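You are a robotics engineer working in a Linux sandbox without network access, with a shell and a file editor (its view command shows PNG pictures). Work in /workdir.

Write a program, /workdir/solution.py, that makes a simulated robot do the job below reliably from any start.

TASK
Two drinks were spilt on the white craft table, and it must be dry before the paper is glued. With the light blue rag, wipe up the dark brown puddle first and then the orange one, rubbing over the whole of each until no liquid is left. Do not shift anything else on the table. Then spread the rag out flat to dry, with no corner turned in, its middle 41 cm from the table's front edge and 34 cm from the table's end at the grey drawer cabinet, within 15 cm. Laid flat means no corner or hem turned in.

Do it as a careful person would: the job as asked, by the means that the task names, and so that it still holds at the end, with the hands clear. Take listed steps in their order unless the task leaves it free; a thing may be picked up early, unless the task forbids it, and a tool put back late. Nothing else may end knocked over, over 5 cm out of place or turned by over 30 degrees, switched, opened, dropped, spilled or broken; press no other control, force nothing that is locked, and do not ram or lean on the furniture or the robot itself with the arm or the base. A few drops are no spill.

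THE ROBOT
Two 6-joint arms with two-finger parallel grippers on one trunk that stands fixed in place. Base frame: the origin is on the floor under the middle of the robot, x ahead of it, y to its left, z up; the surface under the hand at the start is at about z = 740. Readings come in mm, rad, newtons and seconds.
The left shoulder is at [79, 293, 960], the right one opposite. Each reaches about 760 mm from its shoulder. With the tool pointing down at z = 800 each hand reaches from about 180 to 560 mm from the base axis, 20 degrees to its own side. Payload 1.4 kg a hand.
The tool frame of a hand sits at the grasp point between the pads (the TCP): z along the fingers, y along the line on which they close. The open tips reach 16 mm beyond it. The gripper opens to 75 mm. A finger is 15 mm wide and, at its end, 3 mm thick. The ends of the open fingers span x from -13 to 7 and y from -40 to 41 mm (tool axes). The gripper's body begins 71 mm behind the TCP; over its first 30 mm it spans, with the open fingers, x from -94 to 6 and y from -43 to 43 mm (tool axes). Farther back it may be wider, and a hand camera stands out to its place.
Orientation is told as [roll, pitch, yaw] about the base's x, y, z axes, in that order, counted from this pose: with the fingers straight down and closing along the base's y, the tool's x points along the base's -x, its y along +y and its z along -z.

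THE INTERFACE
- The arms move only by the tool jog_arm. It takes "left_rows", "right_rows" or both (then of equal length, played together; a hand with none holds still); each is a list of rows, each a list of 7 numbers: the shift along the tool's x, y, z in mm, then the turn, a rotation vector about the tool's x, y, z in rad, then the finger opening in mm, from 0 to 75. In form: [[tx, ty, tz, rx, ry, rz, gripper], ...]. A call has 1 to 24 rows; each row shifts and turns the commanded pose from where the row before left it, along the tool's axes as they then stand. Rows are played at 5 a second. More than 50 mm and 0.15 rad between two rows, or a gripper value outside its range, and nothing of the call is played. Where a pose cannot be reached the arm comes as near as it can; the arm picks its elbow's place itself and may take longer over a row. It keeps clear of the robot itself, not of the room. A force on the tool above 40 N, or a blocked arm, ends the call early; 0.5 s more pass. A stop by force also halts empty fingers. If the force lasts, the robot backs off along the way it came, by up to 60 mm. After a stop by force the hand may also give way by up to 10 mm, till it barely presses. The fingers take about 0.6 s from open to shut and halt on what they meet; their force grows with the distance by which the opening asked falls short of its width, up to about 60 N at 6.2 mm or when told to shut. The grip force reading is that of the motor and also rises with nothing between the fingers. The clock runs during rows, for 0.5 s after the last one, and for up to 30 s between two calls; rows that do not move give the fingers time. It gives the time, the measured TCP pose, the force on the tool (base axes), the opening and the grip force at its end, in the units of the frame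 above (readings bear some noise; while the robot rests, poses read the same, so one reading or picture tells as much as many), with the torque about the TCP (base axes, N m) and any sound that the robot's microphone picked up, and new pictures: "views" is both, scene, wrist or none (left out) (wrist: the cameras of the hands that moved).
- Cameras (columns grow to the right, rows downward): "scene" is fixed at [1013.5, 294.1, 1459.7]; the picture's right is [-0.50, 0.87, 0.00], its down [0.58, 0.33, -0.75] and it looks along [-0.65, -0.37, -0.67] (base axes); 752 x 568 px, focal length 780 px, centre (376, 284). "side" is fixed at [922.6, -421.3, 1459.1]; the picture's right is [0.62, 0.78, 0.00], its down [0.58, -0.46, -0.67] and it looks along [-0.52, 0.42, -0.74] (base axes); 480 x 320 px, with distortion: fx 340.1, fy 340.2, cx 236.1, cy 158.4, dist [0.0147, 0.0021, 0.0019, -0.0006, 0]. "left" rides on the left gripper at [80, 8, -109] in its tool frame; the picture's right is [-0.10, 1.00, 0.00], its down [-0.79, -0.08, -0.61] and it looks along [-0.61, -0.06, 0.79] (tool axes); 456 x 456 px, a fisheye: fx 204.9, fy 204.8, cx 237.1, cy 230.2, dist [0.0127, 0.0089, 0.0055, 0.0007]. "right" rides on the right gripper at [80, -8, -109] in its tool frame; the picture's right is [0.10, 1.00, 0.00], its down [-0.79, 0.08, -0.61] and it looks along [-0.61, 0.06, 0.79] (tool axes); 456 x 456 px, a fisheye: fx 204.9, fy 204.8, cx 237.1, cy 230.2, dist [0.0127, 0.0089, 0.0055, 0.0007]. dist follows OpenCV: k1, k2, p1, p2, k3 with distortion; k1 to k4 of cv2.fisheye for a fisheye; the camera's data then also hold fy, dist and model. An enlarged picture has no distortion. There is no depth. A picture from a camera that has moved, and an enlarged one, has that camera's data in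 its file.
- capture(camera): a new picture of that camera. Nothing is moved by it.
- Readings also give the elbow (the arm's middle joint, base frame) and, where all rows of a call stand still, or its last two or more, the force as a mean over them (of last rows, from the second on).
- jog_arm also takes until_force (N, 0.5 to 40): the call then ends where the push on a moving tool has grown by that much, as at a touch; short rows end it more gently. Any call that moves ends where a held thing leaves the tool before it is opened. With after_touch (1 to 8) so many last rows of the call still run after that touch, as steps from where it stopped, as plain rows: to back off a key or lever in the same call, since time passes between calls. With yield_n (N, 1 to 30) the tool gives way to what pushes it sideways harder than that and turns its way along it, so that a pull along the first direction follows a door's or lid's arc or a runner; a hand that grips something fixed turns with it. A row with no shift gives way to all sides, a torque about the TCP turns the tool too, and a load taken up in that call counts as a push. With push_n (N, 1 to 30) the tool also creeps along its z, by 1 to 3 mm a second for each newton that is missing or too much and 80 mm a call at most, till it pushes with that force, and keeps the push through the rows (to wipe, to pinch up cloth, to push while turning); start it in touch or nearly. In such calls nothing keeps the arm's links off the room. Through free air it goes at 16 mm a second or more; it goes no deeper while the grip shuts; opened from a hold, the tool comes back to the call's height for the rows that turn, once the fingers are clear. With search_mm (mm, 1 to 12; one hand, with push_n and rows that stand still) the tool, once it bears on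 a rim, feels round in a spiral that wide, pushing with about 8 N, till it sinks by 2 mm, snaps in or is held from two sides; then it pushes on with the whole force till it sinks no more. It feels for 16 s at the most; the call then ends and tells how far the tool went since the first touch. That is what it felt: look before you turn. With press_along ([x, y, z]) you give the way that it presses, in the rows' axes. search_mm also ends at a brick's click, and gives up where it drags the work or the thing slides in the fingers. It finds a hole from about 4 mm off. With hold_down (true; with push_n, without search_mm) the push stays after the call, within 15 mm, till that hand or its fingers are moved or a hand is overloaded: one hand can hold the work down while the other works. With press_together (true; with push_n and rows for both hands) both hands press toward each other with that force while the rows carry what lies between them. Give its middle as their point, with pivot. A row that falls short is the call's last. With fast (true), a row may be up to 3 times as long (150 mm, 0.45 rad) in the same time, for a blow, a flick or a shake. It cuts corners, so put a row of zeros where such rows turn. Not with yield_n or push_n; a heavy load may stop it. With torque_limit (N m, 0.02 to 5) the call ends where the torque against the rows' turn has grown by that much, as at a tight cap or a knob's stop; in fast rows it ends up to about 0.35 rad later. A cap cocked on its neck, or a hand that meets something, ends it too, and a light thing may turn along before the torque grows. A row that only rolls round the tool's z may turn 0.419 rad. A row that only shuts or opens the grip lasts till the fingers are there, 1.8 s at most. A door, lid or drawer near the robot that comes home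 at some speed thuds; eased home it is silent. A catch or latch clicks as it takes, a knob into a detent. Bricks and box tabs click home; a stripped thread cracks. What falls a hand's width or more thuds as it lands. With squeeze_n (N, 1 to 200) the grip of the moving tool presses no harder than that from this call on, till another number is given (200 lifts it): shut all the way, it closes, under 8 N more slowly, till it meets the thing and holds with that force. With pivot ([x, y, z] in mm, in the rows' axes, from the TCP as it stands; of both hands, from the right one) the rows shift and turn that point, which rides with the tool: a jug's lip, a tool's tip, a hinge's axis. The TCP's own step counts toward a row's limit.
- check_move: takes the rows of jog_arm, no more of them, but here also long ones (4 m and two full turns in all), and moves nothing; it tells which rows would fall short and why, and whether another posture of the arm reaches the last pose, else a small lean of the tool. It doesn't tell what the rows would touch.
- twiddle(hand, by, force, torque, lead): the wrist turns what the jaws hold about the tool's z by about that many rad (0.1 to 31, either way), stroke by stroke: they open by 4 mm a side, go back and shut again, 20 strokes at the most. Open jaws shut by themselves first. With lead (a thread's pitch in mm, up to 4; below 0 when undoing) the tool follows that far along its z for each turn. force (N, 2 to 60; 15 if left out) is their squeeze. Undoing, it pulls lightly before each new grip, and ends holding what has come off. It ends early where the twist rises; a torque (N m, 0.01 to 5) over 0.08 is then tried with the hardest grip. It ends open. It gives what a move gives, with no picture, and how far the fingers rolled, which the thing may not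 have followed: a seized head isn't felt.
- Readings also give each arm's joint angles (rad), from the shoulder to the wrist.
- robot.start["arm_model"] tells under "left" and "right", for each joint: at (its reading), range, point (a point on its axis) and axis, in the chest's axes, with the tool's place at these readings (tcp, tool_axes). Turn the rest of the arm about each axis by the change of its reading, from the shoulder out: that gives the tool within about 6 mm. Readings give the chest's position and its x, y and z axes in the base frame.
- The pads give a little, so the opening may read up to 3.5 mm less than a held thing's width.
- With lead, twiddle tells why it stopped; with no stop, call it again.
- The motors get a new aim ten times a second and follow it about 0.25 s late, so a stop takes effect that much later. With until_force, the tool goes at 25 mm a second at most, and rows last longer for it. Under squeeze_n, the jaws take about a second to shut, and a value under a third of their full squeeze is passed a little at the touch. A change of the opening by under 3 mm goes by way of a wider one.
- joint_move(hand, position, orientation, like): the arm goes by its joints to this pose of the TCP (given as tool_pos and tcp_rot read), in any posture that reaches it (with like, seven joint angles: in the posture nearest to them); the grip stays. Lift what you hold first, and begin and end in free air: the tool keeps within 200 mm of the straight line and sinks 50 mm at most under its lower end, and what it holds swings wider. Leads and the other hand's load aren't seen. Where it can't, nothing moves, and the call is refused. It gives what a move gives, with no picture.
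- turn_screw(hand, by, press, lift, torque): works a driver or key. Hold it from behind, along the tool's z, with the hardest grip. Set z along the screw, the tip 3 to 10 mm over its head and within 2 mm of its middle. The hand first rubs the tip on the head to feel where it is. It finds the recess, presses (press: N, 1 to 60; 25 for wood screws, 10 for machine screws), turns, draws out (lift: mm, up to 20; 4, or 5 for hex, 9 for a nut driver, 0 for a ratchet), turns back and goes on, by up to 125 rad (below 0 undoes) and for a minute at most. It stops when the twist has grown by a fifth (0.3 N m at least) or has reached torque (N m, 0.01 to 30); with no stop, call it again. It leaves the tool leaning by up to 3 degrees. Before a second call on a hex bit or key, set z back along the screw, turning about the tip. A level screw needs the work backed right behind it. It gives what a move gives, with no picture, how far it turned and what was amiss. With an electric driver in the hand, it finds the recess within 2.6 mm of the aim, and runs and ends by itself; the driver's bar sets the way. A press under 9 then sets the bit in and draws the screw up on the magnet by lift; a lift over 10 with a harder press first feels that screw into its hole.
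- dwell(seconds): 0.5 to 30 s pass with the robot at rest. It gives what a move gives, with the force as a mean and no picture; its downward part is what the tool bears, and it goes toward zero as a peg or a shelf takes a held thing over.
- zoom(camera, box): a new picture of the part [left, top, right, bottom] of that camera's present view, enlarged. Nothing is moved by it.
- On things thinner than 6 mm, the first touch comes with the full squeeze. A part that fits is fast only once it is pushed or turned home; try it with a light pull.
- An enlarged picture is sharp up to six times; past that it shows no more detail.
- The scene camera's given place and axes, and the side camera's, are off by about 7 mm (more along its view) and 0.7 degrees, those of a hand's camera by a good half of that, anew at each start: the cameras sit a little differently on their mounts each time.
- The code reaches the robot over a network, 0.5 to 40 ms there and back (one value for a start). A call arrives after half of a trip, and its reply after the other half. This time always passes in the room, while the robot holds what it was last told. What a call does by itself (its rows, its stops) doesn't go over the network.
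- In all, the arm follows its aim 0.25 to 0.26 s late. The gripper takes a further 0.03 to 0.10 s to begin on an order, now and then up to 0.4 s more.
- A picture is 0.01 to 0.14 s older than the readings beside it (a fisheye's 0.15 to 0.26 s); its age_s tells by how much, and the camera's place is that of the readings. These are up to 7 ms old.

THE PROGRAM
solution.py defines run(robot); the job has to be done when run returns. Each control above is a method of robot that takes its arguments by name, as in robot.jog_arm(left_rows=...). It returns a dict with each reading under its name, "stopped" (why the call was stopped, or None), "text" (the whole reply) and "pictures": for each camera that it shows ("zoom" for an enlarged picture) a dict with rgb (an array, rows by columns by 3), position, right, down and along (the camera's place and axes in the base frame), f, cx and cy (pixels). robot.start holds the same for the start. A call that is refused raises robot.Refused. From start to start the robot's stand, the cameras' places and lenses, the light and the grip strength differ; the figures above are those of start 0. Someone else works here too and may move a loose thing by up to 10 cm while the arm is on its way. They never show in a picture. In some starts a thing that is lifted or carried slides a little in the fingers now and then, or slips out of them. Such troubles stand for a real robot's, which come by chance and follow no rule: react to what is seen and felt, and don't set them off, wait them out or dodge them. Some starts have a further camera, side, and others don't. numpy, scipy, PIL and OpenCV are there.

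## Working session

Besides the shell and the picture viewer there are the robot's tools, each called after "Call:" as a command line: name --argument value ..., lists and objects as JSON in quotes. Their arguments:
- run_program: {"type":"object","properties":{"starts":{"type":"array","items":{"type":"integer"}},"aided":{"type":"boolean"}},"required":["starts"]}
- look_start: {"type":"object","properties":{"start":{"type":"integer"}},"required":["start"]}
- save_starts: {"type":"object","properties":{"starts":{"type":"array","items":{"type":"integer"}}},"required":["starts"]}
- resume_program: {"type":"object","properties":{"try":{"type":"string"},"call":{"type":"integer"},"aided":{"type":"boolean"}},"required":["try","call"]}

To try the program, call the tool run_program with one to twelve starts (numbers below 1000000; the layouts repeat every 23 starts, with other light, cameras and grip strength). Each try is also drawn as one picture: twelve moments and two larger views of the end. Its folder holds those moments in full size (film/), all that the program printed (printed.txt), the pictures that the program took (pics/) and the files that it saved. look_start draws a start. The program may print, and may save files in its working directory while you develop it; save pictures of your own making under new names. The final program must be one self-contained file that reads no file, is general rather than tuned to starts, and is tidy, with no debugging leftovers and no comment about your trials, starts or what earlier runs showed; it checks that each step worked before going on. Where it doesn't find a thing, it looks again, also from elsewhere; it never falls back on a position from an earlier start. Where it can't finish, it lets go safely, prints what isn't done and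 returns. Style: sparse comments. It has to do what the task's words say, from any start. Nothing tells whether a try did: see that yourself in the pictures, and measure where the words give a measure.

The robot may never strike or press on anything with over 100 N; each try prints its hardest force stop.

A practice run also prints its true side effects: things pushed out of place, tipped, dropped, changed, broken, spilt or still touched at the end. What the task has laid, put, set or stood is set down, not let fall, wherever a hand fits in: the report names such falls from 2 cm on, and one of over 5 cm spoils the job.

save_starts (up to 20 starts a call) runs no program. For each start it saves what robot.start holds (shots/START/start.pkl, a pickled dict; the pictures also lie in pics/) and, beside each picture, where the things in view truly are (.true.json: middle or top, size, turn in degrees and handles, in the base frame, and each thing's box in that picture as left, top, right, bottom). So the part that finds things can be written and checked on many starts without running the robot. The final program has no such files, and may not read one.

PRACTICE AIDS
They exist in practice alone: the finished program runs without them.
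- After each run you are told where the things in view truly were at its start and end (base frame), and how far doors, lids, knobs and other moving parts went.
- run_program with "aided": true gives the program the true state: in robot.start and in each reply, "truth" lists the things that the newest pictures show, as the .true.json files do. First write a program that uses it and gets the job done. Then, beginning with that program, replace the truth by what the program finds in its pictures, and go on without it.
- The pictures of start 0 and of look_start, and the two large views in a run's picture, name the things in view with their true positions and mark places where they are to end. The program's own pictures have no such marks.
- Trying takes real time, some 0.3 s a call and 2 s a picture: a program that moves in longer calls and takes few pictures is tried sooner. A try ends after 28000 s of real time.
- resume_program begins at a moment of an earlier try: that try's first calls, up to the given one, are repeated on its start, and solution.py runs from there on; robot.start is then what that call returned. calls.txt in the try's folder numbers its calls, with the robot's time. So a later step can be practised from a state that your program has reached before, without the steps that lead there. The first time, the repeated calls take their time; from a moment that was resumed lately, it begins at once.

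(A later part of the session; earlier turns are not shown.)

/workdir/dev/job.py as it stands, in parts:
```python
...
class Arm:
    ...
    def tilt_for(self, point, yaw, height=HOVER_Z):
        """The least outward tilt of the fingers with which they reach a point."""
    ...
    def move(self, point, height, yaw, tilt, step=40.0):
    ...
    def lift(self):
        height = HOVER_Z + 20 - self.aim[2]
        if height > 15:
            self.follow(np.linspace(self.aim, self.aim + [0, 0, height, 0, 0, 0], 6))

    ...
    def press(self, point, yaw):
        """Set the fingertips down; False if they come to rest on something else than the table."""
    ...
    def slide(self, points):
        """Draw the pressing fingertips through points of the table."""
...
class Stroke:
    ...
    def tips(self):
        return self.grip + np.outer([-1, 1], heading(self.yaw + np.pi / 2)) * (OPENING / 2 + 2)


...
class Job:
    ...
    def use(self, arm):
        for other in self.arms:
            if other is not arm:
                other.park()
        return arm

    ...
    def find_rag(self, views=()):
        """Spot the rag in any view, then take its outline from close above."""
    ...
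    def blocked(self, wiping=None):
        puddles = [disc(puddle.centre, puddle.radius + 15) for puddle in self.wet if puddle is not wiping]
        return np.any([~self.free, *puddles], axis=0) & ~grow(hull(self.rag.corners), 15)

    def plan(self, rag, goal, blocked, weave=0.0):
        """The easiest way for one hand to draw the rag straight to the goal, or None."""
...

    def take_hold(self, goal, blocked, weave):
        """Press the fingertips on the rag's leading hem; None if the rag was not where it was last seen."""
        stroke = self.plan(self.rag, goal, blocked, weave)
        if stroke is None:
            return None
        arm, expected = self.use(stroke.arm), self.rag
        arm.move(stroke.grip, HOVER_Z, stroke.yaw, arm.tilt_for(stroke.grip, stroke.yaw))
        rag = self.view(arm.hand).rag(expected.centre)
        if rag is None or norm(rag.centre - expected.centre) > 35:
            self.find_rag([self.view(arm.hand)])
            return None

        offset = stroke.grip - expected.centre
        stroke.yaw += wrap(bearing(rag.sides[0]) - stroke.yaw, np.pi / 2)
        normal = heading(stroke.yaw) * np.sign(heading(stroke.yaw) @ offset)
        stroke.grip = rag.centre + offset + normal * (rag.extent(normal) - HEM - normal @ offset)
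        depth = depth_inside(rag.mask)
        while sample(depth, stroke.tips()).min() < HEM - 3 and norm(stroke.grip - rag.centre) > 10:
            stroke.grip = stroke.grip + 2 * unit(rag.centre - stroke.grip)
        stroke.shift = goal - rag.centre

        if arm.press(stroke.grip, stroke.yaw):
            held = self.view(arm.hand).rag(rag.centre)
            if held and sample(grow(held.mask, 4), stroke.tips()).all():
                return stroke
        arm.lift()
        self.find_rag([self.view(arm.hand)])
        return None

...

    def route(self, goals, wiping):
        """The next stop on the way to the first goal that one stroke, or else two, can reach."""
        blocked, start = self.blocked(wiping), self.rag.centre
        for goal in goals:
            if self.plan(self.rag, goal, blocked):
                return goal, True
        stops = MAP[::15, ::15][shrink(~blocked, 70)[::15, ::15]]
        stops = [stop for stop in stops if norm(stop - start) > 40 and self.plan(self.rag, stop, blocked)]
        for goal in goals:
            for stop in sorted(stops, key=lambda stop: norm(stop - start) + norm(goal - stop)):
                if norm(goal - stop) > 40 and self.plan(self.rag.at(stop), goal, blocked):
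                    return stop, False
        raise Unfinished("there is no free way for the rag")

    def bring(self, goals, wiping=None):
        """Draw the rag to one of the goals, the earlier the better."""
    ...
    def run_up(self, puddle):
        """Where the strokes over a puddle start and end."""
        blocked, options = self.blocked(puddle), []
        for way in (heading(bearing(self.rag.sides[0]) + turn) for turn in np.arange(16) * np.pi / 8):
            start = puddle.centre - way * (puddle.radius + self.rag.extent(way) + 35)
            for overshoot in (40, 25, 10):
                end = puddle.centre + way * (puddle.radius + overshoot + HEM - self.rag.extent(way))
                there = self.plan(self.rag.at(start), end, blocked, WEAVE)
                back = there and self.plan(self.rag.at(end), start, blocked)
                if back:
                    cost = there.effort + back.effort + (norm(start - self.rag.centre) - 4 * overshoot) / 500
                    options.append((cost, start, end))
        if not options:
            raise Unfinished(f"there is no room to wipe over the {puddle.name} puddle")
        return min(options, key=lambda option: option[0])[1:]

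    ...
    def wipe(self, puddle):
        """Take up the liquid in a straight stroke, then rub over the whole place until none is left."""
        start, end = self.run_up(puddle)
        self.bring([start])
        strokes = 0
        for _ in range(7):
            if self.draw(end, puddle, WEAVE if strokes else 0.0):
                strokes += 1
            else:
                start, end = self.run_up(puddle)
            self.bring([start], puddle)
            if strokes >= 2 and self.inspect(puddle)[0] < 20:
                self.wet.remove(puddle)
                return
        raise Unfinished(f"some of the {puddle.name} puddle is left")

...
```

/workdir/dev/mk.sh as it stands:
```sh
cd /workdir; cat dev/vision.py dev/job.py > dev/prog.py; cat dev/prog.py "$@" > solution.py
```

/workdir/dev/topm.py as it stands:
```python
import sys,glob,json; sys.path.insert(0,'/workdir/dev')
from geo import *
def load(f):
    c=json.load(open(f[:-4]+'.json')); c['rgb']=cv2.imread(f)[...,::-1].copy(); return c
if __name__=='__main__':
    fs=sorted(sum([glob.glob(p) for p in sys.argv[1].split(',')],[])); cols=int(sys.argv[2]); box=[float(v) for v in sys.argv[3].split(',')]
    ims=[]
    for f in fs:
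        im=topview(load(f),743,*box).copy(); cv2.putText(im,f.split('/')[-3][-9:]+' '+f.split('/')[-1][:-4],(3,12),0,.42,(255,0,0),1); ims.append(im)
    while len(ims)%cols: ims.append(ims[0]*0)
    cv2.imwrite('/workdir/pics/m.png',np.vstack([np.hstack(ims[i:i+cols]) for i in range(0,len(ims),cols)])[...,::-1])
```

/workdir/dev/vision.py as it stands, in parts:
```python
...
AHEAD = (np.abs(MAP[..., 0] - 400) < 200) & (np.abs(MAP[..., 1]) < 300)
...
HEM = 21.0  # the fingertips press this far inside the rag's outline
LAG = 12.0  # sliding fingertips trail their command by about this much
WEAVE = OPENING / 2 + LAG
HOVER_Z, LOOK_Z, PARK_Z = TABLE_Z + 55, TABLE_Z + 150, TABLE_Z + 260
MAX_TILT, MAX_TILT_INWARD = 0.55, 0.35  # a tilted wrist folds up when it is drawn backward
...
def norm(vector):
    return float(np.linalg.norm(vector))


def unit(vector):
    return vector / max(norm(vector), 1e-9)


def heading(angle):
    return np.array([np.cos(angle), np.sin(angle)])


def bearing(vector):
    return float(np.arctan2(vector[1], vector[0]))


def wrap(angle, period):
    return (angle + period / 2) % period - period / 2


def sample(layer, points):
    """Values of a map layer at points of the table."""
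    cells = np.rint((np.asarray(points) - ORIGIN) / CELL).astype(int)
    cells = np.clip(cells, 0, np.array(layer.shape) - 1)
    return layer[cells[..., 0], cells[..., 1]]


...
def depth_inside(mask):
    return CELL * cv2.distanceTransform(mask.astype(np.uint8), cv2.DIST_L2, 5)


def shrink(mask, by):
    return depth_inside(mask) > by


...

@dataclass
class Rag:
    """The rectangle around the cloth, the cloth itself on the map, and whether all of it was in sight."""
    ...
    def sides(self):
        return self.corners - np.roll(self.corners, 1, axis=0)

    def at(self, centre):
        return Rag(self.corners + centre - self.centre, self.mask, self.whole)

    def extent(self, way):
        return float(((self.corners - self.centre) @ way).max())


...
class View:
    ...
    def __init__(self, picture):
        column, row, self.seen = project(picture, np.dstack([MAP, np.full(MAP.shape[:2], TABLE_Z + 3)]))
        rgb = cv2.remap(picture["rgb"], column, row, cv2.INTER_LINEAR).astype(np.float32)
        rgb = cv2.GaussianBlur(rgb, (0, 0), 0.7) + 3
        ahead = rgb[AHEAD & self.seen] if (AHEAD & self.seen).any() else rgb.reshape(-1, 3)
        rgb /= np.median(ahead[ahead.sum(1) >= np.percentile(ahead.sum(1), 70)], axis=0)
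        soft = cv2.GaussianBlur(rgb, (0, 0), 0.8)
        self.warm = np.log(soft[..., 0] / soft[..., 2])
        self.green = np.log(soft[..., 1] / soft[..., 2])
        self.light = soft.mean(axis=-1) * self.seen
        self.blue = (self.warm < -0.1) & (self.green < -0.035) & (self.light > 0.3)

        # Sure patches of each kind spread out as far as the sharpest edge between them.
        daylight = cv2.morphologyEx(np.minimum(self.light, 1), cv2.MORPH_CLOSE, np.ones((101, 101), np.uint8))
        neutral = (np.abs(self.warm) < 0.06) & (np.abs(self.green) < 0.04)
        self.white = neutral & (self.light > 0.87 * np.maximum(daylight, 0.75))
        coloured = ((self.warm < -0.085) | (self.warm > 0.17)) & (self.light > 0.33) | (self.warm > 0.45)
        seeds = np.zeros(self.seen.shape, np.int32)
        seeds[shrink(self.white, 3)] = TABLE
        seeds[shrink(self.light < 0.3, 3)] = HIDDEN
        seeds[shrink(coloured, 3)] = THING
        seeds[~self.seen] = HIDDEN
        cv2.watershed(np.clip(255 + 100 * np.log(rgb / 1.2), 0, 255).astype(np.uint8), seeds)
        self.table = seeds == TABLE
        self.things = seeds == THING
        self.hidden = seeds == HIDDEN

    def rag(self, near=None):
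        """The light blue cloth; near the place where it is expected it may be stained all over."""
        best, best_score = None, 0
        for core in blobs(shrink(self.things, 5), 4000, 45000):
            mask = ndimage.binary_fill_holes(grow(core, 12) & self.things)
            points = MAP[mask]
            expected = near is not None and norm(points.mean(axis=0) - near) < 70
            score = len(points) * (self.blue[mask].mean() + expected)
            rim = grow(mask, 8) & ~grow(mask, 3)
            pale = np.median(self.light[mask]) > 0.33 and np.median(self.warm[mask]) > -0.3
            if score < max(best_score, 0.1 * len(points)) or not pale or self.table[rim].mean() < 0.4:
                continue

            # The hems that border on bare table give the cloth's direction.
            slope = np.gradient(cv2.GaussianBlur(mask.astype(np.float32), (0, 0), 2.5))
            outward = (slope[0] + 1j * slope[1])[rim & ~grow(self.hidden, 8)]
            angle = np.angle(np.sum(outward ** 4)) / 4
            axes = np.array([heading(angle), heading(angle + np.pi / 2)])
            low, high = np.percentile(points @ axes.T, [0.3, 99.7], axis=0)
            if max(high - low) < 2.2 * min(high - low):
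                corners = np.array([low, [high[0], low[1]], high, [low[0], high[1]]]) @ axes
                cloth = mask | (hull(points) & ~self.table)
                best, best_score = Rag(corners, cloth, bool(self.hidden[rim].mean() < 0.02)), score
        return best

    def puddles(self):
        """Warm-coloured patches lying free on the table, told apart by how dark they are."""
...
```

View /workdir/runs/011_start0/film.png

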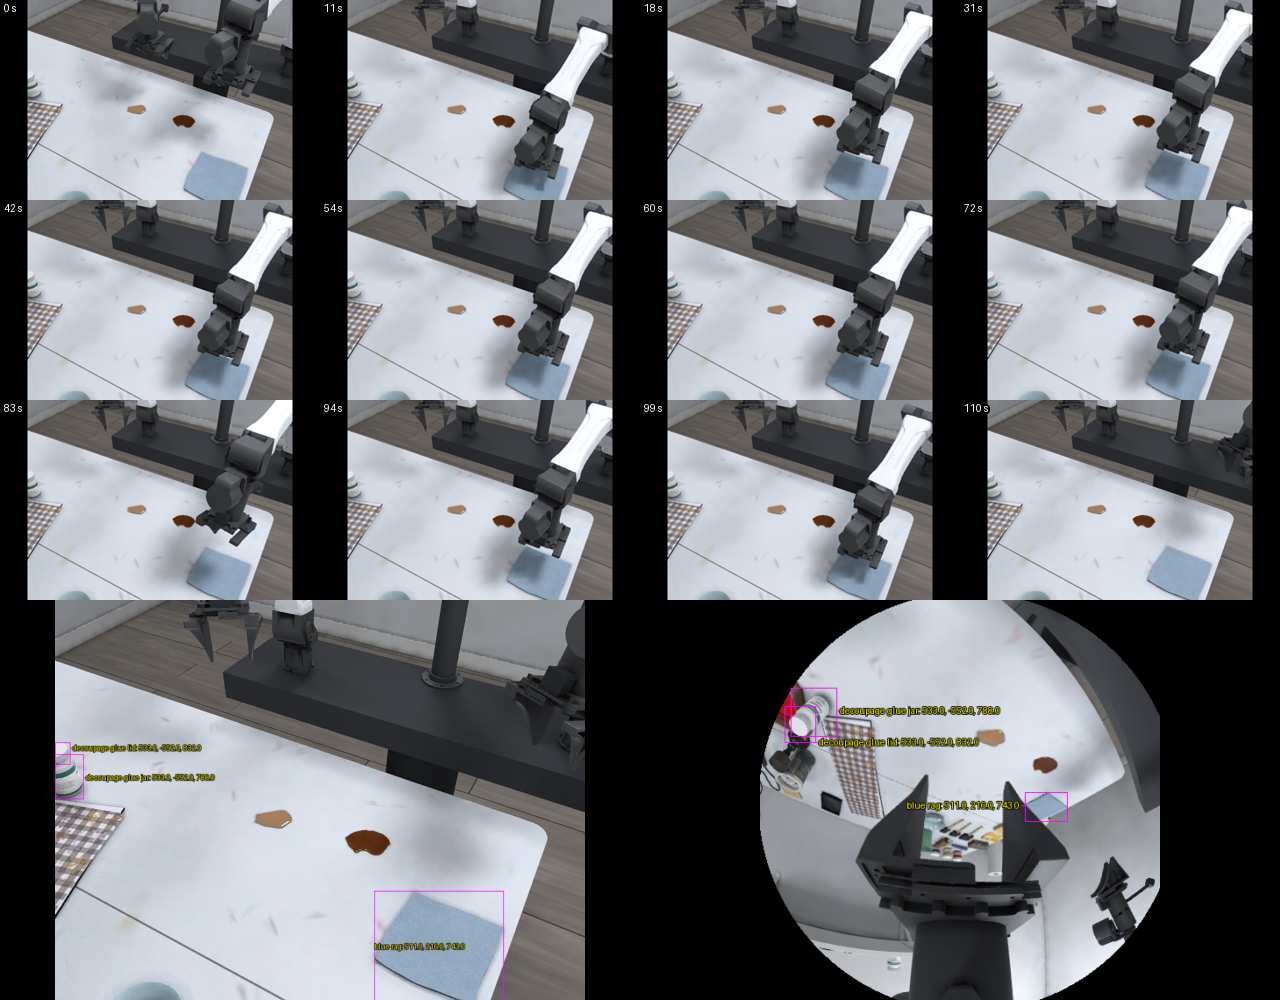

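```bash
cd /workdir && ls runs/011_start0 runs/011_start0/pics | head -40; head -24 runs/011_start0/calls.txt | cut -c1-260; cat dev/seg.py; cat dev/mont.py
```

```text
runs/011_start0:
calls.txt
film
film.png
log.txt
pics
printed.txt
solution.py

runs/011_start0/pics:
000_left.json
000_left.png
000_right.json
000_right.png
000_scene.json
000_scene.png
000_side.json
000_side.png
004_left.json
004_left.png
006_left.json
006_left.png
012_left.json
012_left.png
014_left.json
014_left.png
018_left.json
018_left.png
020_left.json
020_left.png
026_left.json
026_left.png
028_left.json
028_left.png
032_left.json
032_left.png
035_left.json
035_left.png
041_left.json
041_left.png
1 4.1 s jog_arm
2 5.7 s jog_arm
3 5.7 s capture
4 8.6 s jog_arm
5 8.7 s capture
6 10.2 s jog_arm
7 11.5 s jog_arm
8 12.8 s jog_arm
9 14.2 s jog_arm
10 14.2 s capture
11 16.1 s jog_arm
12 16.1 s capture
13 18.1 s jog_arm
14 19.7 s jog_arm
15 19.7 s capture
16 21.4 s jog_arm
17 21.4 s capture
18 23.1 s jog_arm
19 24.4 s jog_arm
20 25.7 s jog_arm
21 27.1 s jog_arm
22 27.1 s capture
23 28.8 s jog_arm
24 28.8 s capture
import sys; sys.path.insert(0,'dev')
from vision import *
from topm import load
import glob
def draw(p,box=(60,800,-450,450),near=None,scale=1):
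    v=View(p); column,row,seen=project(p,np.dstack([MAP,np.full(MAP.shape[:2],743)]))
    im=cv2.remap(p['rgb'],column,row,cv2.INTER_LINEAR)*seen[...,None].astype('u1')
    im=cv2.resize(im,None,fx=scale,fy=scale)
    def cont(m,col):
        m=cv2.resize(m.astype('u1'),None,fx=scale,fy=scale,interpolation=cv2.INTER_NEAREST)
        cv2.drawContours(im,cv2.findContours(m,cv2.RETR_LIST,cv2.CHAIN_APPROX_NONE)[0],-1,col,1)
    cont(v.hidden,(0,0,255)); cont(v.things,(255,200,0))
    r=v.rag(near)
    if r is not None: cont(r.mask,(255,0,0) if r.whole else (255,0,255))
    i0,i1=[int((b-ORIGIN[0])/CELL*scale) for b in box[:2]]; j0,j1=[int((b-ORIGIN[1])/CELL*scale) for b in box[2:]]
    im=im[i0:i1,j0:j1][::-1,::-1].copy()
    if r is not None: cv2.putText(im,f'{r.sides.round()} A{r.area/100:.0f} gap{r.corner_gap:.0f}',(3,28),0,.45,(0,160,0),1)
    return im
if __name__=='__main__':
    fs=sum([sorted(glob.glob(p)) for p in sys.argv[1].split(',')],[]); cols=int(sys.argv[2]); box=[float(v) for v in sys.argv[3].split(',')]
    ims=[]
    for f in fs:
        im=draw(load(f),box,scale=float(sys.argv[4]) if len(sys.argv)>4 else 1); cv2.putText(im,f.split('/')[-3][-9:]+' '+f.split('/')[-1][:-4],(3,12),0,.42,(255,0,0),1); ims.append(im)
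    while len(ims)%cols: ims.append(ims[0]*0)
    cv2.imwrite('/workdir/pics/m.png',np.vstack([np.hstack(ims[i:i+cols]) for i in range(0,len(ims),cols)])[...,::-1])
import sys,glob,os
from PIL import Image, ImageDraw
pat=sys.argv[1]; cols=int(sys.argv[2]) if len(sys.argv)>2 else 4; w=int(sys.argv[3]) if len(sys.argv)>3 else 440
fs=sorted(sum([glob.glob(p) for p in pat.split(',')],[]))
ims=[Image.open(f).convert('RGB') for f in fs]
h=max(int(w*i.size[1]/i.size[0]) for i in ims)
W=Image.new('RGB',(cols*w,((len(fs)+cols-1)//cols)*h))
for k,(f,i) in enumerate(zip(fs,ims)):
    i=i.resize((w,int(w*i.size[1]/i.size[0])),Image.LANCZOS); ImageDraw.Draw(i).text((3,3),'/'.join(f.split('/')[-2:]),fill='red'); W.paste(i,(k%cols*w,k//cols*h))
W.save('/workdir/pics/m.png')
```

```bash
cd /workdir && for s in 1 5; do echo == $s; grep -v "^          true" runs/011_start$s/log.txt | cut -c1-170; done
```

```text
== 1
   5.6 find_rag([view,view,view]) -> None Rag c=[493. 257.] s=[158. 154.] a=5 A=243 gap=9 W
   5.6 survey() -> None place=[575.  25.] [('brown', array([323.,  81.]), 40), ('orange', array([360., -98.]), 33)] flat=241
   5.6 run_up(brown) -> [[311, 234],[325, 59]] 
  19.1 find_rag([view]) -> None Rag c=[490. 256.] s=[157. 156.] a=3 A=246 gap=9 W
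  19.1 take_hold([311, 234],..,0) -> None 
  19.1 draw([311, 234],None) -> False Rag c=[490. 256.] s=[157. 156.] a=3 A=246 gap=9 W
  31.3 find_rag([view]) -> None Rag c=[486. 256.] s=[157. 156.] a=2 A=244 gap=10 W
  31.3 take_hold([311, 234],..,0) -> None 
  31.3 draw([311, 234],None) -> False Rag c=[486. 256.] s=[157. 156.] a=2 A=244 gap=10 W
  38.9 take_hold([311, 234],..,0) -> left yaw=0.03 grip=[423. 253.] shift=[-169.  -25.] e=0.00 
REACH left hand out of reach, approached as far as the arm can: row 11 (row 11: the arm would meet the robot's body; short by 13.0 mm and 0.0 rad)
  42.0 slide([[243, 227]]) -> True pose=[290. 220. 743.] [-0.03 -0.1   0.03]
  43.5 draw([311, 234],None) -> True Rag c=[325. 234.] s=[150. 154.] a=1 A=225 gap=23 
  52.3 take_hold([325, 59],..,0) -> left yaw=-1.58 grip=[322. 177.] shift=[   3. -173.] e=0.00 
  55.5 slide([[326, -8]]) -> True pose=[321.   6. 744.] [-0.01  0.04 -1.6 ]
  57.0 draw([325, 59],brown,0) -> True Rag c=[314.  66.] s=[153. 156.] a=-0 A=240 gap=7 W
  64.1 take_hold([311, 234],..,0) -> left yaw=-1.58 grip=[319. 123.] shift=[ -9. 169.] e=0.00 
  67.3 slide([[310, 304]]) -> True pose=[320. 299. 742.] [ 0.04 -0.02 -1.58]
  68.8 draw([311, 234],brown) -> True Rag c=[311. 240.] s=[161. 150.] a=-5 A=233 gap=20 
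  77.7 take_hold([325, 59],..,44) -> left yaw=-1.65 grip=[306. 186.] shift=[  19. -181.] e=0.01 
  87.9 slide([[362, 131],[276, 110],[365, 107]]) -> True pose=[322.  14. 743.] [-0.02  0.07 -1.66]
  89.4 draw([325, 59],brown,44) -> True Rag c=[319.  73.] s=[153. 155.] a=-1 A=239 gap=9 W
  96.8 take_hold([311, 234],..,0) -> left yaw=-1.58 grip=[322. 131.] shift=[-13. 161.] e=0.00 
  99.7 slide([[309, 304]]) -> True pose=[320. 302. 742.] [ 0.04 -0.02 -1.58]
 101.2 draw([311, 234],brown) -> True Rag c=[311. 242.] s=[161. 150.] a=-6 A=232 gap=23 
 104.0 liquid(brown,Rag c=[308. 228.] s=[147. 145.] a=-4 A=163 gap=67 ) -> [0,-0.000675] 
 104.0 liquid(brown,Rag c=[322. 265.] s=[159. 153.] a=-6 A=237 gap=12 W) -> [0,0.00735] 
 104.0 liquid(brown,Rag c=[323. 233.] s=[152. 151.] a=-5 A=227 gap=12 W) -> [0,-0.00165] 
 104.0 run_up(orange) -> [[374, 50],[359, -110]] 
 113.9 take_hold([374, 50],..,0) -> left yaw=-1.67 grip=[318. 186.] shift=[  64. -193.] e=0.08 
 117.6 slide([[385, -18]]) -> True pose=[384.  -1. 743.] [-0.01  0.05 -1.67]
 119.1 draw([374, 50],None) -> True Rag c=[376.  56.] s=[152. 154.] a=-7 A=236 gap=9 W
 132.3 find_rag([view]) -> None Rag c=[380.  48.] s=[156. 151.] a=-7 A=237 gap=10 W
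 132.3 take_hold([359, -110],..,0) -> None 
 132.3 draw([359, -110],orange,0) -> False Rag c=[380.  48.] s=[156. 151.] a=-7 A=237 gap=10 W
 132.3 run_up(orange) -> [[377, 47],[358, -113]] 
 141.5 find_rag([view]) -> None Rag c=[382.  47.] s=[156. 152.] a=-7 A=238 gap=10 W
 141.5 take_hold([358, -113],..,0) -> None 
 141.5 draw([358, -113],orange,0) -> False Rag c=[382.  47.] s=[156. 152.] a=-7 A=238 gap=10 W
 141.5 run_up(orange) -> [[377, 47],[358, -113]] 
 150.6 find_rag([view]) -> None Rag c=[381.  47.] s=[156. 152.] a=-7 A=237 gap=10 W
 150.6 take_hold([358, -113],..,0) -> None 
 150.6 draw([358, -113],orange,0) -> False Rag c=[381.  47.] s=[156. 152.] a=-7 A=237 gap=10 W
 150.6 run_up(orange) -> [[378, 47],[358, -113]] 
 159.6 find_rag([view]) -> None Rag c=[379.  48.] s=[156. 153.] a=-7 A=238 gap=10 W
 159.6 take_hold([358, -113],..,0) -> None 
 159.6 draw([358, -113],orange,0) -> False Rag c=[379.  48.] s=[156. 153.] a=-7 A=238 gap=10 W
 159.6 run_up(orange) -> [[378, 47],[358, -113]] 
 168.7 find_rag([view]) -> None Rag c=[381.  46.] s=[156. 152.] a=-7 A=237 gap=11 W
 168.7 take_hold([358, -113],..,0) -> None 
 168.7 draw([358, -113],orange,0) -> False Rag c=[381.  46.] s=[156. 152.] a=-7 A=237 gap=11 W
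 168.7 run_up(orange) -> [[378, 47],[358, -113]] 
 177.7 find_rag([view]) -> None Rag c=[379.  48.] s=[156. 152.] a=-7 A=238 gap=10 W
 177.7 take_hold([358, -113],..,0) -> None 
 177.7 draw([358, -113],orange,0) -> False Rag c=[379.  48.] s=[156. 152.] a=-7 A=238 gap=10 W
 177.7 run_up(orange) -> [[377, 47],[358, -113]] 
 186.8 find_rag([view]) -> None Rag c=[381.  47.] s=[155. 152.] a=-7 A=237 gap=11 W
 186.8 take_hold([358, -113],..,0) -> None 
 186.8 draw([358, -113],orange,0) -> False Rag c=[381.  47.] s=[155. 152.] a=-7 A=237 gap=11 W
 186.8 run_up(orange) -> [[378, 47],[358, -113]] 
== 5
   5.9 find_rag([view,view,view]) -> None Rag c=[498. 224.] s=[152. 153.] a=-1 A=233 gap=10 W
   5.9 survey() -> None place=[567. -30.] [('brown', array([314.,  32.]), 38), ('orange', array([ 352., -146.]), 32)] flat=233
   5.9 run_up(brown) -> [[317, 180],[314, 9]] 
  14.6 take_hold([317, 180],..,0) -> left yaw=-0.03 grip=[435. 209.] shift=[-173.  -36.] e=0.03 
REACH left hand out of reach, approached as far as the arm can: row 11 (row 11: the arm would meet the robot's body; short by 10.0 mm and 0.0 rad)
  17.6 slide([[251, 171]]) -> True pose=[283. 166. 742.] [-0.01 -0.07 -0.03]
  19.2 draw([317, 180],None) -> True Rag c=[324. 170.] s=[146. 153.] a=-1 A=216 gap=17 
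  27.9 take_hold([314, 9],..,0) -> left yaw=-1.59 grip=[331. 107.] shift=[ -20. -153.] e=0.00 
  30.6 slide([[310, -58]]) -> True pose=[311. -47. 747.] [ 0.01  0.04 -1.59]
  32.2 draw([314, 9],brown,0) -> True Rag c=[314.  13.] s=[154. 156.] a=-2 A=240 gap=7 W
  39.2 take_hold([317, 180],..,0) -> left yaw=-1.59 grip=[309.  73.] shift=[  9. 164.] e=0.00 
  42.0 slide([[319, 249]]) -> True pose=[329. 238. 743.] [ 0.03 -0.05 -1.6 ]
  43.6 draw([317, 180],brown) -> True Rag c=[319. 191.] s=[148. 149.] a=-1 A=212 gap=26 
  50.4 take_hold([314, 9],..,44) -> left yaw=-1.59 grip=[328. 128.] shift=[ -16. -173.] e=0.00 
  60.3 slide([[362, 71],[273, 67],[360, 48]]) -> True pose=[312. -43. 747.] [ 0.    0.07 -1.58]
  61.9 draw([314, 9],brown,44) -> True Rag c=[314.   8.] s=[154. 156.] a=-2 A=241 gap=7 W
  68.7 take_hold([317, 180],..,0) -> left yaw=-1.60 grip=[309.  68.] shift=[  9. 168.] e=0.00 
  71.6 slide([[319, 247]]) -> True pose=[330. 240. 743.] [ 0.03 -0.04 -1.61]
  73.1 draw([317, 180],brown) -> True Rag c=[321. 192.] s=[149. 149.] a=-2 A=214 gap=25 
  75.5 liquid(brown,Rag c=[347. 184.] s=[143. 157.] a=-1 A=187 gap=55 ) -> [0,-0.000247] 
  75.5 liquid(brown,Rag c=[333. 194.] s=[148. 150.] a=2 A=222 gap=7 W) -> [0,-0.000517] 
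  75.5 liquid(brown,Rag c=[317. 195.] s=[156. 153.] a=3 A=240 gap=8 W) -> [0,-0.000625] 
  75.5 run_up(orange) -> [[358, -5],[351, -164]] 
  85.2 take_hold([358, -5],..,0) -> left yaw=-1.62 grip=[339. 130.] shift=[  23. -190.] e=0.02 
  88.4 slide([[364, -72]]) -> True pose=[369. -57. 747.] [ 0.01  0.02 -1.62]
  90.0 draw([358, -5],None) -> True Rag c=[366.  -3.] s=[156. 157.] a=-2 A=244 gap=9 W
 102.9 take_hold([351, -164],..,0) -> right yaw=1.59 grip=[353. -37.] shift=[  -6. -182.] e=0.05 
 106.0 slide([[347, -230]]) -> True pose=[ 368. -209.  744.] [-0.08 -0.06  1.6 ]
 107.5 draw([351, -164],orange,0) -> True Rag c=[ 342. -154.] s=[151. 137.] a=19 A=200 gap=22 
 114.7 take_hold([358, -5],..,0) -> right yaw=1.93 grip=[ 330. -100.] shift=[ 19. 147.] e=0.09 
 117.4 slide([[351, 59]]) -> True pose=[351.  46. 745.] [0.   0.05 1.93]
 118.9 draw([358, -5],orange) -> True Rag c=[354. -10.] s=[150. 145.] a=20 A=223 gap=9 W
 131.9 find_rag([view]) -> None Rag c=[362. -13.] s=[151. 146.] a=19 A=226 gap=9 W
 131.9 take_hold([351, -164],..,44) -> None 
 131.9 draw([351, -164],orange,44) -> False Rag c=[362. -13.] s=[151. 146.] a=19 A=226 gap=9 W
 131.9 run_up(orange) -> [[305, -12],[358, -162]] 
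 144.1 find_rag([view]) -> None Rag c=[363. -14.] s=[151. 149.] a=20 A=229 gap=9 W
 144.1 take_hold([305, -12],..,0) -> None 
 144.1 draw([305, -12],orange) -> False Rag c=[363. -14.] s=[151. 149.] a=20 A=229 gap=9 W
 155.5 find_rag([view]) -> None Rag c=[362. -15.] s=[151. 149.] a=20 A=229 gap=9 W
 155.5 take_hold([305, -12],..,0) -> None 
 155.5 draw([305, -12],orange) -> False Rag c=[362. -15.] s=[151. 149.] a=20 A=229 gap=9 W
 166.8 find_rag([view]) -> None Rag c=[363. -14.] s=[152. 151.] a=21 A=233 gap=8 W
 166.8 take_hold([305, -12],..,0) -> None 
 166.8 draw([305, -12],orange) -> False Rag c=[363. -14.] s=[152. 151.] a=21 A=233 gap=8 W
 179.2 find_rag([view]) -> None Rag c=[362. -13.] s=[151. 152.] a=22 A=231 gap=8 W
 179.2 take_hold([305, -12],..,0) -> None 
 179.2 draw([305, -12],orange) -> False Rag c=[362. -13.] s=[151. 152.] a=22 A=231 gap=8 W
 190.4 find_rag([view]) -> None Rag c=[363. -14.] s=[152. 153.] a=23 A=234 gap=8 W
 190.4 take_hold([305, -12],..,0) -> None 
 190.4 draw([305, -12],orange) -> False Rag c=[363. -14.] s=[152. 153.] a=23 A=234 gap=8 W
 201.8 find_rag([view]) -> None Rag c=[358. -16.] s=[151. 152.] a=23 A=229 gap=10 W
 201.8 take_hold([305, -12],..,0) -> None 
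 201.8 draw([305, -12],orange) -> False Rag c=[358. -16.] s=[151. 152.] a=23 A=229 gap=10 W
 214.3 find_rag([view]) -> None Rag c=[356. -18.] s=[150. 152.] a=24 A=228 gap=10 W
 214.3 take_hold([305, -12],..,0) -> None 
 214.3 draw([305, -12],orange) -> False Rag c=[356. -18.] s=[150. 152.] a=24 A=228 gap=10 W
 227.0 find_rag([view]) -> None Rag c=[357. -17.] s=[151. 153.] a=24 A=229 gap=10 W
 227.0 take_hold([305, -12],..,0) -> None 
 227.0 draw([305, -12],orange) -> False Rag c=[357. -17.] s=[151. 153.] a=24 A=229 gap=10 W
```

```bash
cd /workdir && sed -i 's/f.{r.sides.round()} A{r.area\/100:.0f} gap{r.corner_gap:.0f}./f"{np.linalg.norm(r.sides,axis=1)[:2].round()} A{r.mask.sum()*4\/100:.0f}"/' dev/seg.py && grep putText dev/seg.py | head -1; ls runs/011_start2/pics | grep png | tr '\n' ' '; ls runs/011_start1/pics | grep png | tr '\n' ' '; ls runs/011_start5/pics | grep png | tr '\n' ' '; python dev/seg.py 'runs/011_start0/pics/006_left.png,runs/011_start0/pics/012_left.png,runs/011_start0/pics/014_left.png,runs/011_start2/pics/00[4-9]_left.png,runs/011_start2/pics/01*_left.png' 4 340,660,60,380 2
```

```text
    if r is not None: cv2.putText(im,f"{np.linalg.norm(r.sides,axis=1)[:2].round()} A{r.mask.sum()*4/100:.0f}",(3,28),0,.45,(0,160,0),1)
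000_left.png 000_right.png 000_scene.png 000_side.png 004_left.png 006_left.png 007_left.png 011_left.png 013_left.png 014_left.png 017_left.png 019_left.png 020_left.png 022_left.png 025_left.png 026_left.png 028_left.png 000_left.png 000_right.png 000_scene.png 000_side.png 004_left.png 006_left.png 012_left.png 014_left.png 018_left.png 020_left.png 026_left.png 028_left.png 032_left.png 034_left.png 040_left.png 044_left.png 046_left.png 052_left.png 056_left.png 058_left.png 064_left.png 068_left.png 070_left.png 077_left.png 083_left.png 085_left.png 091_left.png 095_left.png 097_left.png 098_scene.png 099_side.png 101_left.png 107_left.png 111_left.png 116_right.png 117_right.png 122_left.png 125_right.png 126_right.png 130_left.png 133_right.png 134_right.png 138_left.png 141_right.png 142_right.png 146_left.png 149_right.png 150_right.png 154_left.png 157_right.png 158_right.png 162_left.png 165_right.png 166_right.png 170_left.png 000_left.png 000_right.png 000_scene.png 000_side.png 004_left.png 006_left.png 012_left.png 016_left.png 018_left.png 024_left.png 028_left.png 030_left.png 036_left.png 040_left.png 042_left.png 048_left.png 054_left.png 056_left.png 062_left.png 066_left.png 068_left.png 069_scene.png 070_side.png 072_left.png 078_left.png 082_left.png 087_right.png 093_right.png 097_right.png 099_right.png 105_right.png 109_right.png 111_right.png 117_right.png 119_right.png 122_right.png 126_right.png 130_right.png 132_right.png 136_right.png 138_right.png 143_right.png 145_right.png 148_right.png 150_right.png 155_right.png 157_right.png 160_right.png 163_right.png 168_right.png 170_right.png 174_right.png 176_right.png 180_right.png 182_right.png 186_right.png 188_right.png 192_right.png 195_right.png 198_right.png 200_right.png 206_right.png 208_right.png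 211_right.png 213_right.png 219_right.png 221_right.png 224_right.png 
```

View /workdir/pics/m.png

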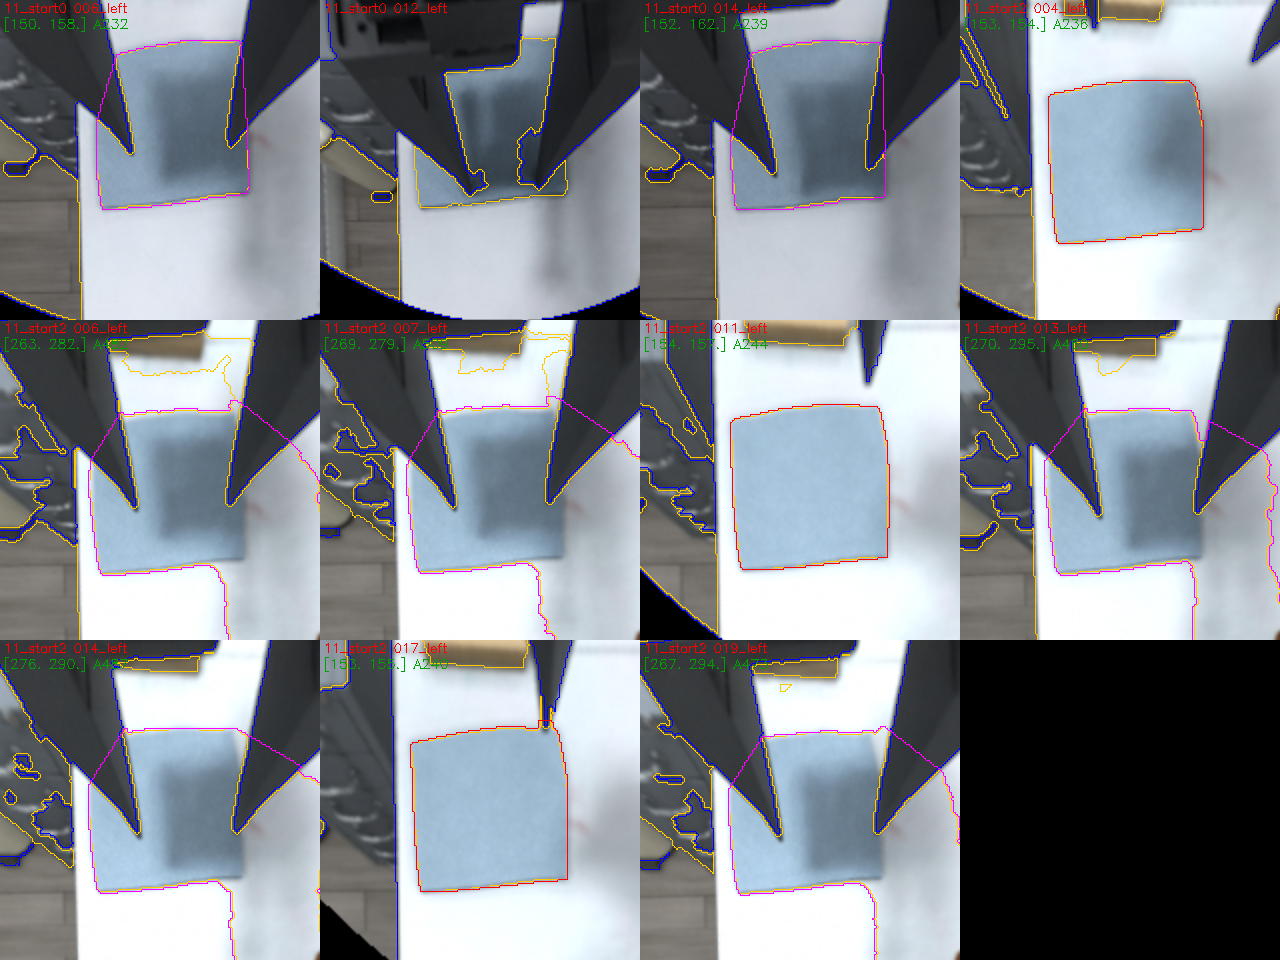

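```bash
cd /workdir && python dev/seg.py 'runs/011_start1/pics/111_left.png,runs/011_start1/pics/116_right.png,runs/011_start1/pics/122_left.png,runs/011_start1/pics/083_left.png,runs/011_start5/pics/087_right.png,runs/011_start5/pics/093_right.png,runs/011_start5/pics/097_right.png,runs/011_start5/pics/109_right.png,runs/011_start5/pics/111_right.png,runs/011_start5/pics/117_right.png,runs/011_start5/pics/122_right.png,runs/011_start5/pics/126_right.png' 4 200,520,-200,120 2; python - <<'E'
from PIL import Image
import numpy as np
for f in ['runs/011_start2/pics/006_left.png','runs/011_start1/pics/116_right.png','runs/011_start0/pics/006_left.png']:
    a=np.array(Image.open(f).convert('RGB')).reshape(-1,3).astype(int)
    s=a.sum(1); o=np.argsort(s); 
    print(f,[a[o[int(len(o)*p):int(len(o)*p)+300]].mean(0).round().tolist() for p in (.99,.9,.8,.7,.65)])
E
```

```text
runs/011_start2/pics/006_left.png [[255.0, 255.0, 255.0], [253.0, 254.0, 254.0], [233.0, 243.0, 253.0], [200.0, 208.0, 215.0], [189.0, 199.0, 208.0]]
runs/011_start1/pics/116_right.png [[209.0, 208.0, 210.0], [198.0, 197.0, 199.0], [188.0, 187.0, 189.0], [168.0, 166.0, 166.0], [160.0, 159.0, 159.0]]
runs/011_start0/pics/006_left.png [[226.0, 233.0, 242.0], [219.0, 227.0, 237.0], [203.0, 210.0, 219.0], [171.0, 177.0, 184.0], [158.0, 167.0, 177.0]]
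```

View /workdir/pics/m.png

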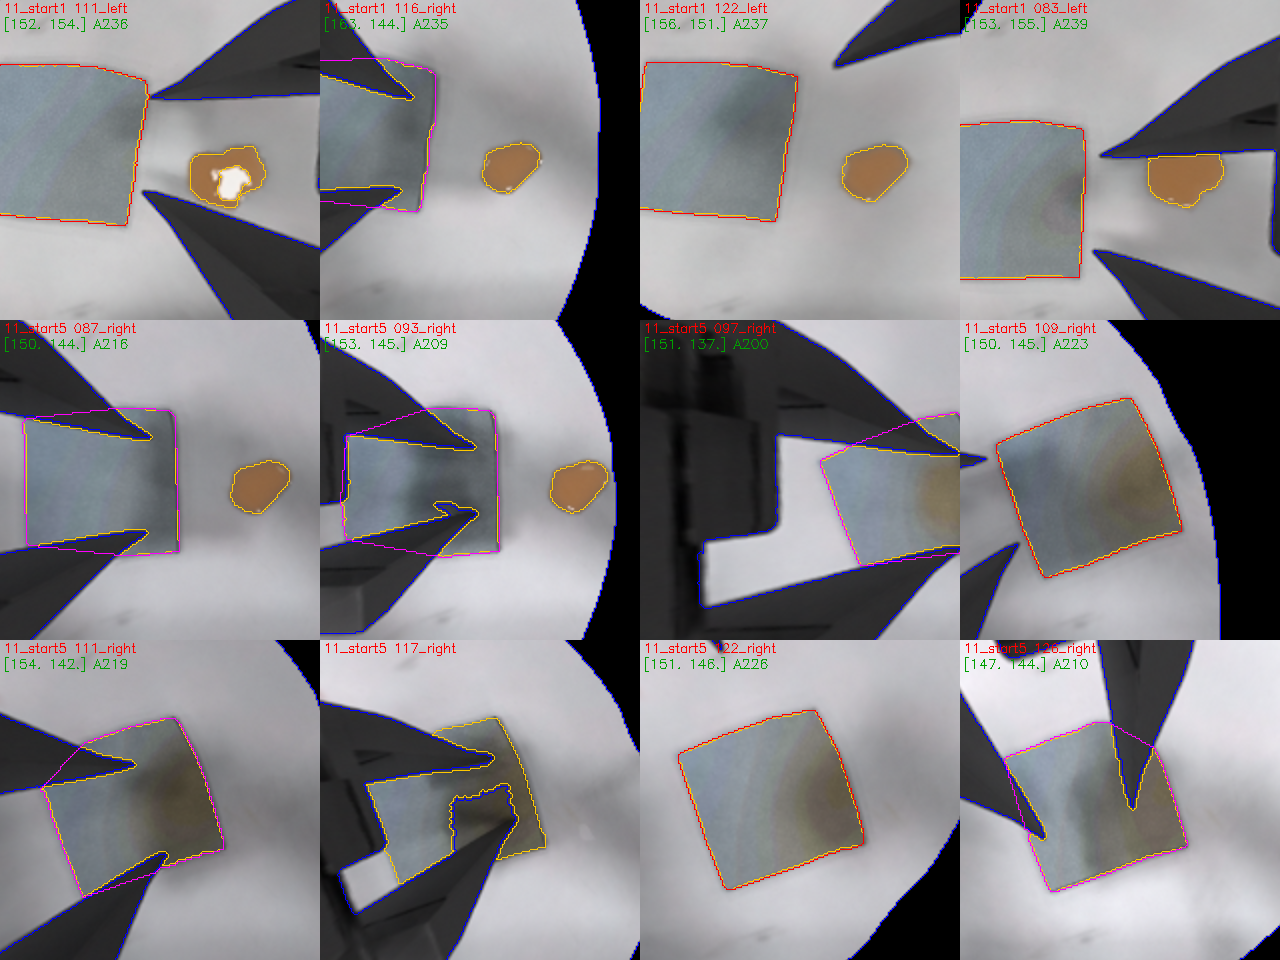

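```bash
cd /workdir && python - <<'E'
import re
p='dev/vision.py'; s=open(p).read()
old=s[s.index("        ahead = rgb[AHEAD & self.seen]"):s.index("        soft = cv2.GaussianBlur(rgb, (0, 0), 0.8)")]
new='''        white = table_white(rgb[AHEAD & self.seen] if (AHEAD & self.seen).any() else rgb.reshape(-1, 3))
        rgb = np.minimum(rgb / white, 258 / white.max())
'''
s=s.replace(old,new)
s=s.replace('''@dataclass
class Rag:''','''def table_white(colours):
    """The colour of the well-lit table, taken where it is not overexposed."""
    level = np.percentile(colours.sum(axis=1), 85)
    off = np.abs(colours.sum(axis=1) - level) + 1000 * (colours.max(axis=1) > 252)
    return np.median(colours[np.argsort(off)[:1500]], axis=0)


@dataclass
class Rag:''')
s=s.replace('''            expected = near is not None and norm(points.mean(axis=0) - near) < 70
            score = len(points) * (self.blue[mask].mean() + expected)
''','''            away = 100 if near is None else norm(points.mean(axis=0) - near)
            score = len(points) * (self.blue[mask].mean() + (away < 70)) * (away < 260)
''')
open(p,'w').write(s)

p='dev/job.py'; s=open(p).read()
old=s[s.index("    def take_hold("):s.index("    def route(")]
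new='''    def line_up(self, stroke, wiping):
        """Hover over the hem and correct the stroke by what the hand's own camera sees."""
        arm, offset = self.use(stroke.arm), stroke.grip - self.rag.centre
        rag, goal = self.rag, self.rag.centre + stroke.shift
        for _ in range(3):
            arm.move(stroke.grip, HOVER_Z, stroke.yaw, min(arm.tilt_for(stroke.grip, stroke.yaw), MAX_TILT))
            view = self.view(arm.hand)
            last, rag = rag, view.rag(rag.centre)
            if rag is None or norm(rag.centre - self.rag.centre) > 60:
                return None
            stroke.yaw += wrap(bearing(rag.sides[0]) - stroke.yaw, np.pi / 2)
            normal = heading(stroke.yaw) * np.sign(heading(stroke.yaw) @ offset)
            stroke.grip = rag.centre + offset + normal * (rag.extent(normal) - HEM - normal @ offset)
            if norm(rag.centre - last.centre) < 25:
                break
        depth = depth_inside(rag.mask)
        while sample(depth, stroke.tips()).min() < HEM - 3 and norm(stroke.grip - rag.centre) > 10:
            stroke.grip = stroke.grip + 2 * unit(rag.centre - stroke.grip)
        for puddle in view.puddles():
            if wiping and norm(puddle.centre - wiping.centre) < 50 and puddle.radius > 0.8 * wiping.radius:
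                goal = goal + puddle.centre - wiping.centre
                wiping.centre = puddle.centre
        stroke.shift = goal - rag.centre
        return rag

    def take_hold(self, stroke, wiping):
        """Press the fingertips on the rag's leading hem; False if the rag is not under them."""
        rag = self.line_up(stroke, wiping)
        if rag and stroke.arm.press(stroke.grip, stroke.yaw):
            if self.view(stroke.arm.hand).table[shrink(rag.mask, 15)].mean() < 0.1:
                self.rag = rag
                return True
        stroke.arm.lift()
        self.find_rag([self.view(stroke.arm.hand)])
        return False

    def draw(self, goal, wiping=None, weave=0.0):
        """One stroke of the rag, weaving over the puddle if asked; True if the rag came along."""
        stroke = self.plan(self.rag, goal, self.blocked(wiping), weave)
        if stroke is None or not self.take_hold(stroke, wiping):
            return False
        way, goal = unit(stroke.shift), self.rag.centre + stroke.shift
        points = []
        if weave:
            reach = wiping.radius + 6
            for count, distance in enumerate(np.arange(-reach, reach + 1, 12)):
                points.append(wiping.centre + distance * way + (-1) ** count * weave * np.array([-way[1], way[0]]))
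        stroke.arm.slide(points + [stroke.grip + stroke.shift + LAG * way])
        stroke.arm.lift()
        view = self.view(stroke.arm.hand)
        rag = view.rag(goal)
        if rag and norm(rag.centre - goal) < 45:
            self.rag = rag
        else:
            self.rag = self.rag.at(goal)
            self.find_rag([view])
        return norm(self.rag.centre - goal) < 45

'''
s=s.replace(old,new)
s=s.replace('''        """Where the strokes over a puddle start and end."""''','''        """Where the strokes over a puddle start and end, from its middle."""''')
s=s.replace("options.append((cost, start, end))","options.append((cost, start - puddle.centre, end - puddle.centre))")
s=s.replace("self.bring([start])","self.bring([puddle.centre + start])").replace("self.draw(end, puddle, WEAVE","self.draw(puddle.centre + end, puddle, WEAVE").replace("self.bring([start], puddle)","self.bring([puddle.centre + start], puddle)")
open(p,'w').write(s)
E
python dev/seg.py 'runs/011_start2/pics/00[4-9]_left.png,runs/011_start2/pics/01*_left.png' 4 340,660,60,380 2; sh dev/mk.sh dev/dbg.py
```

```text
(no output)
```

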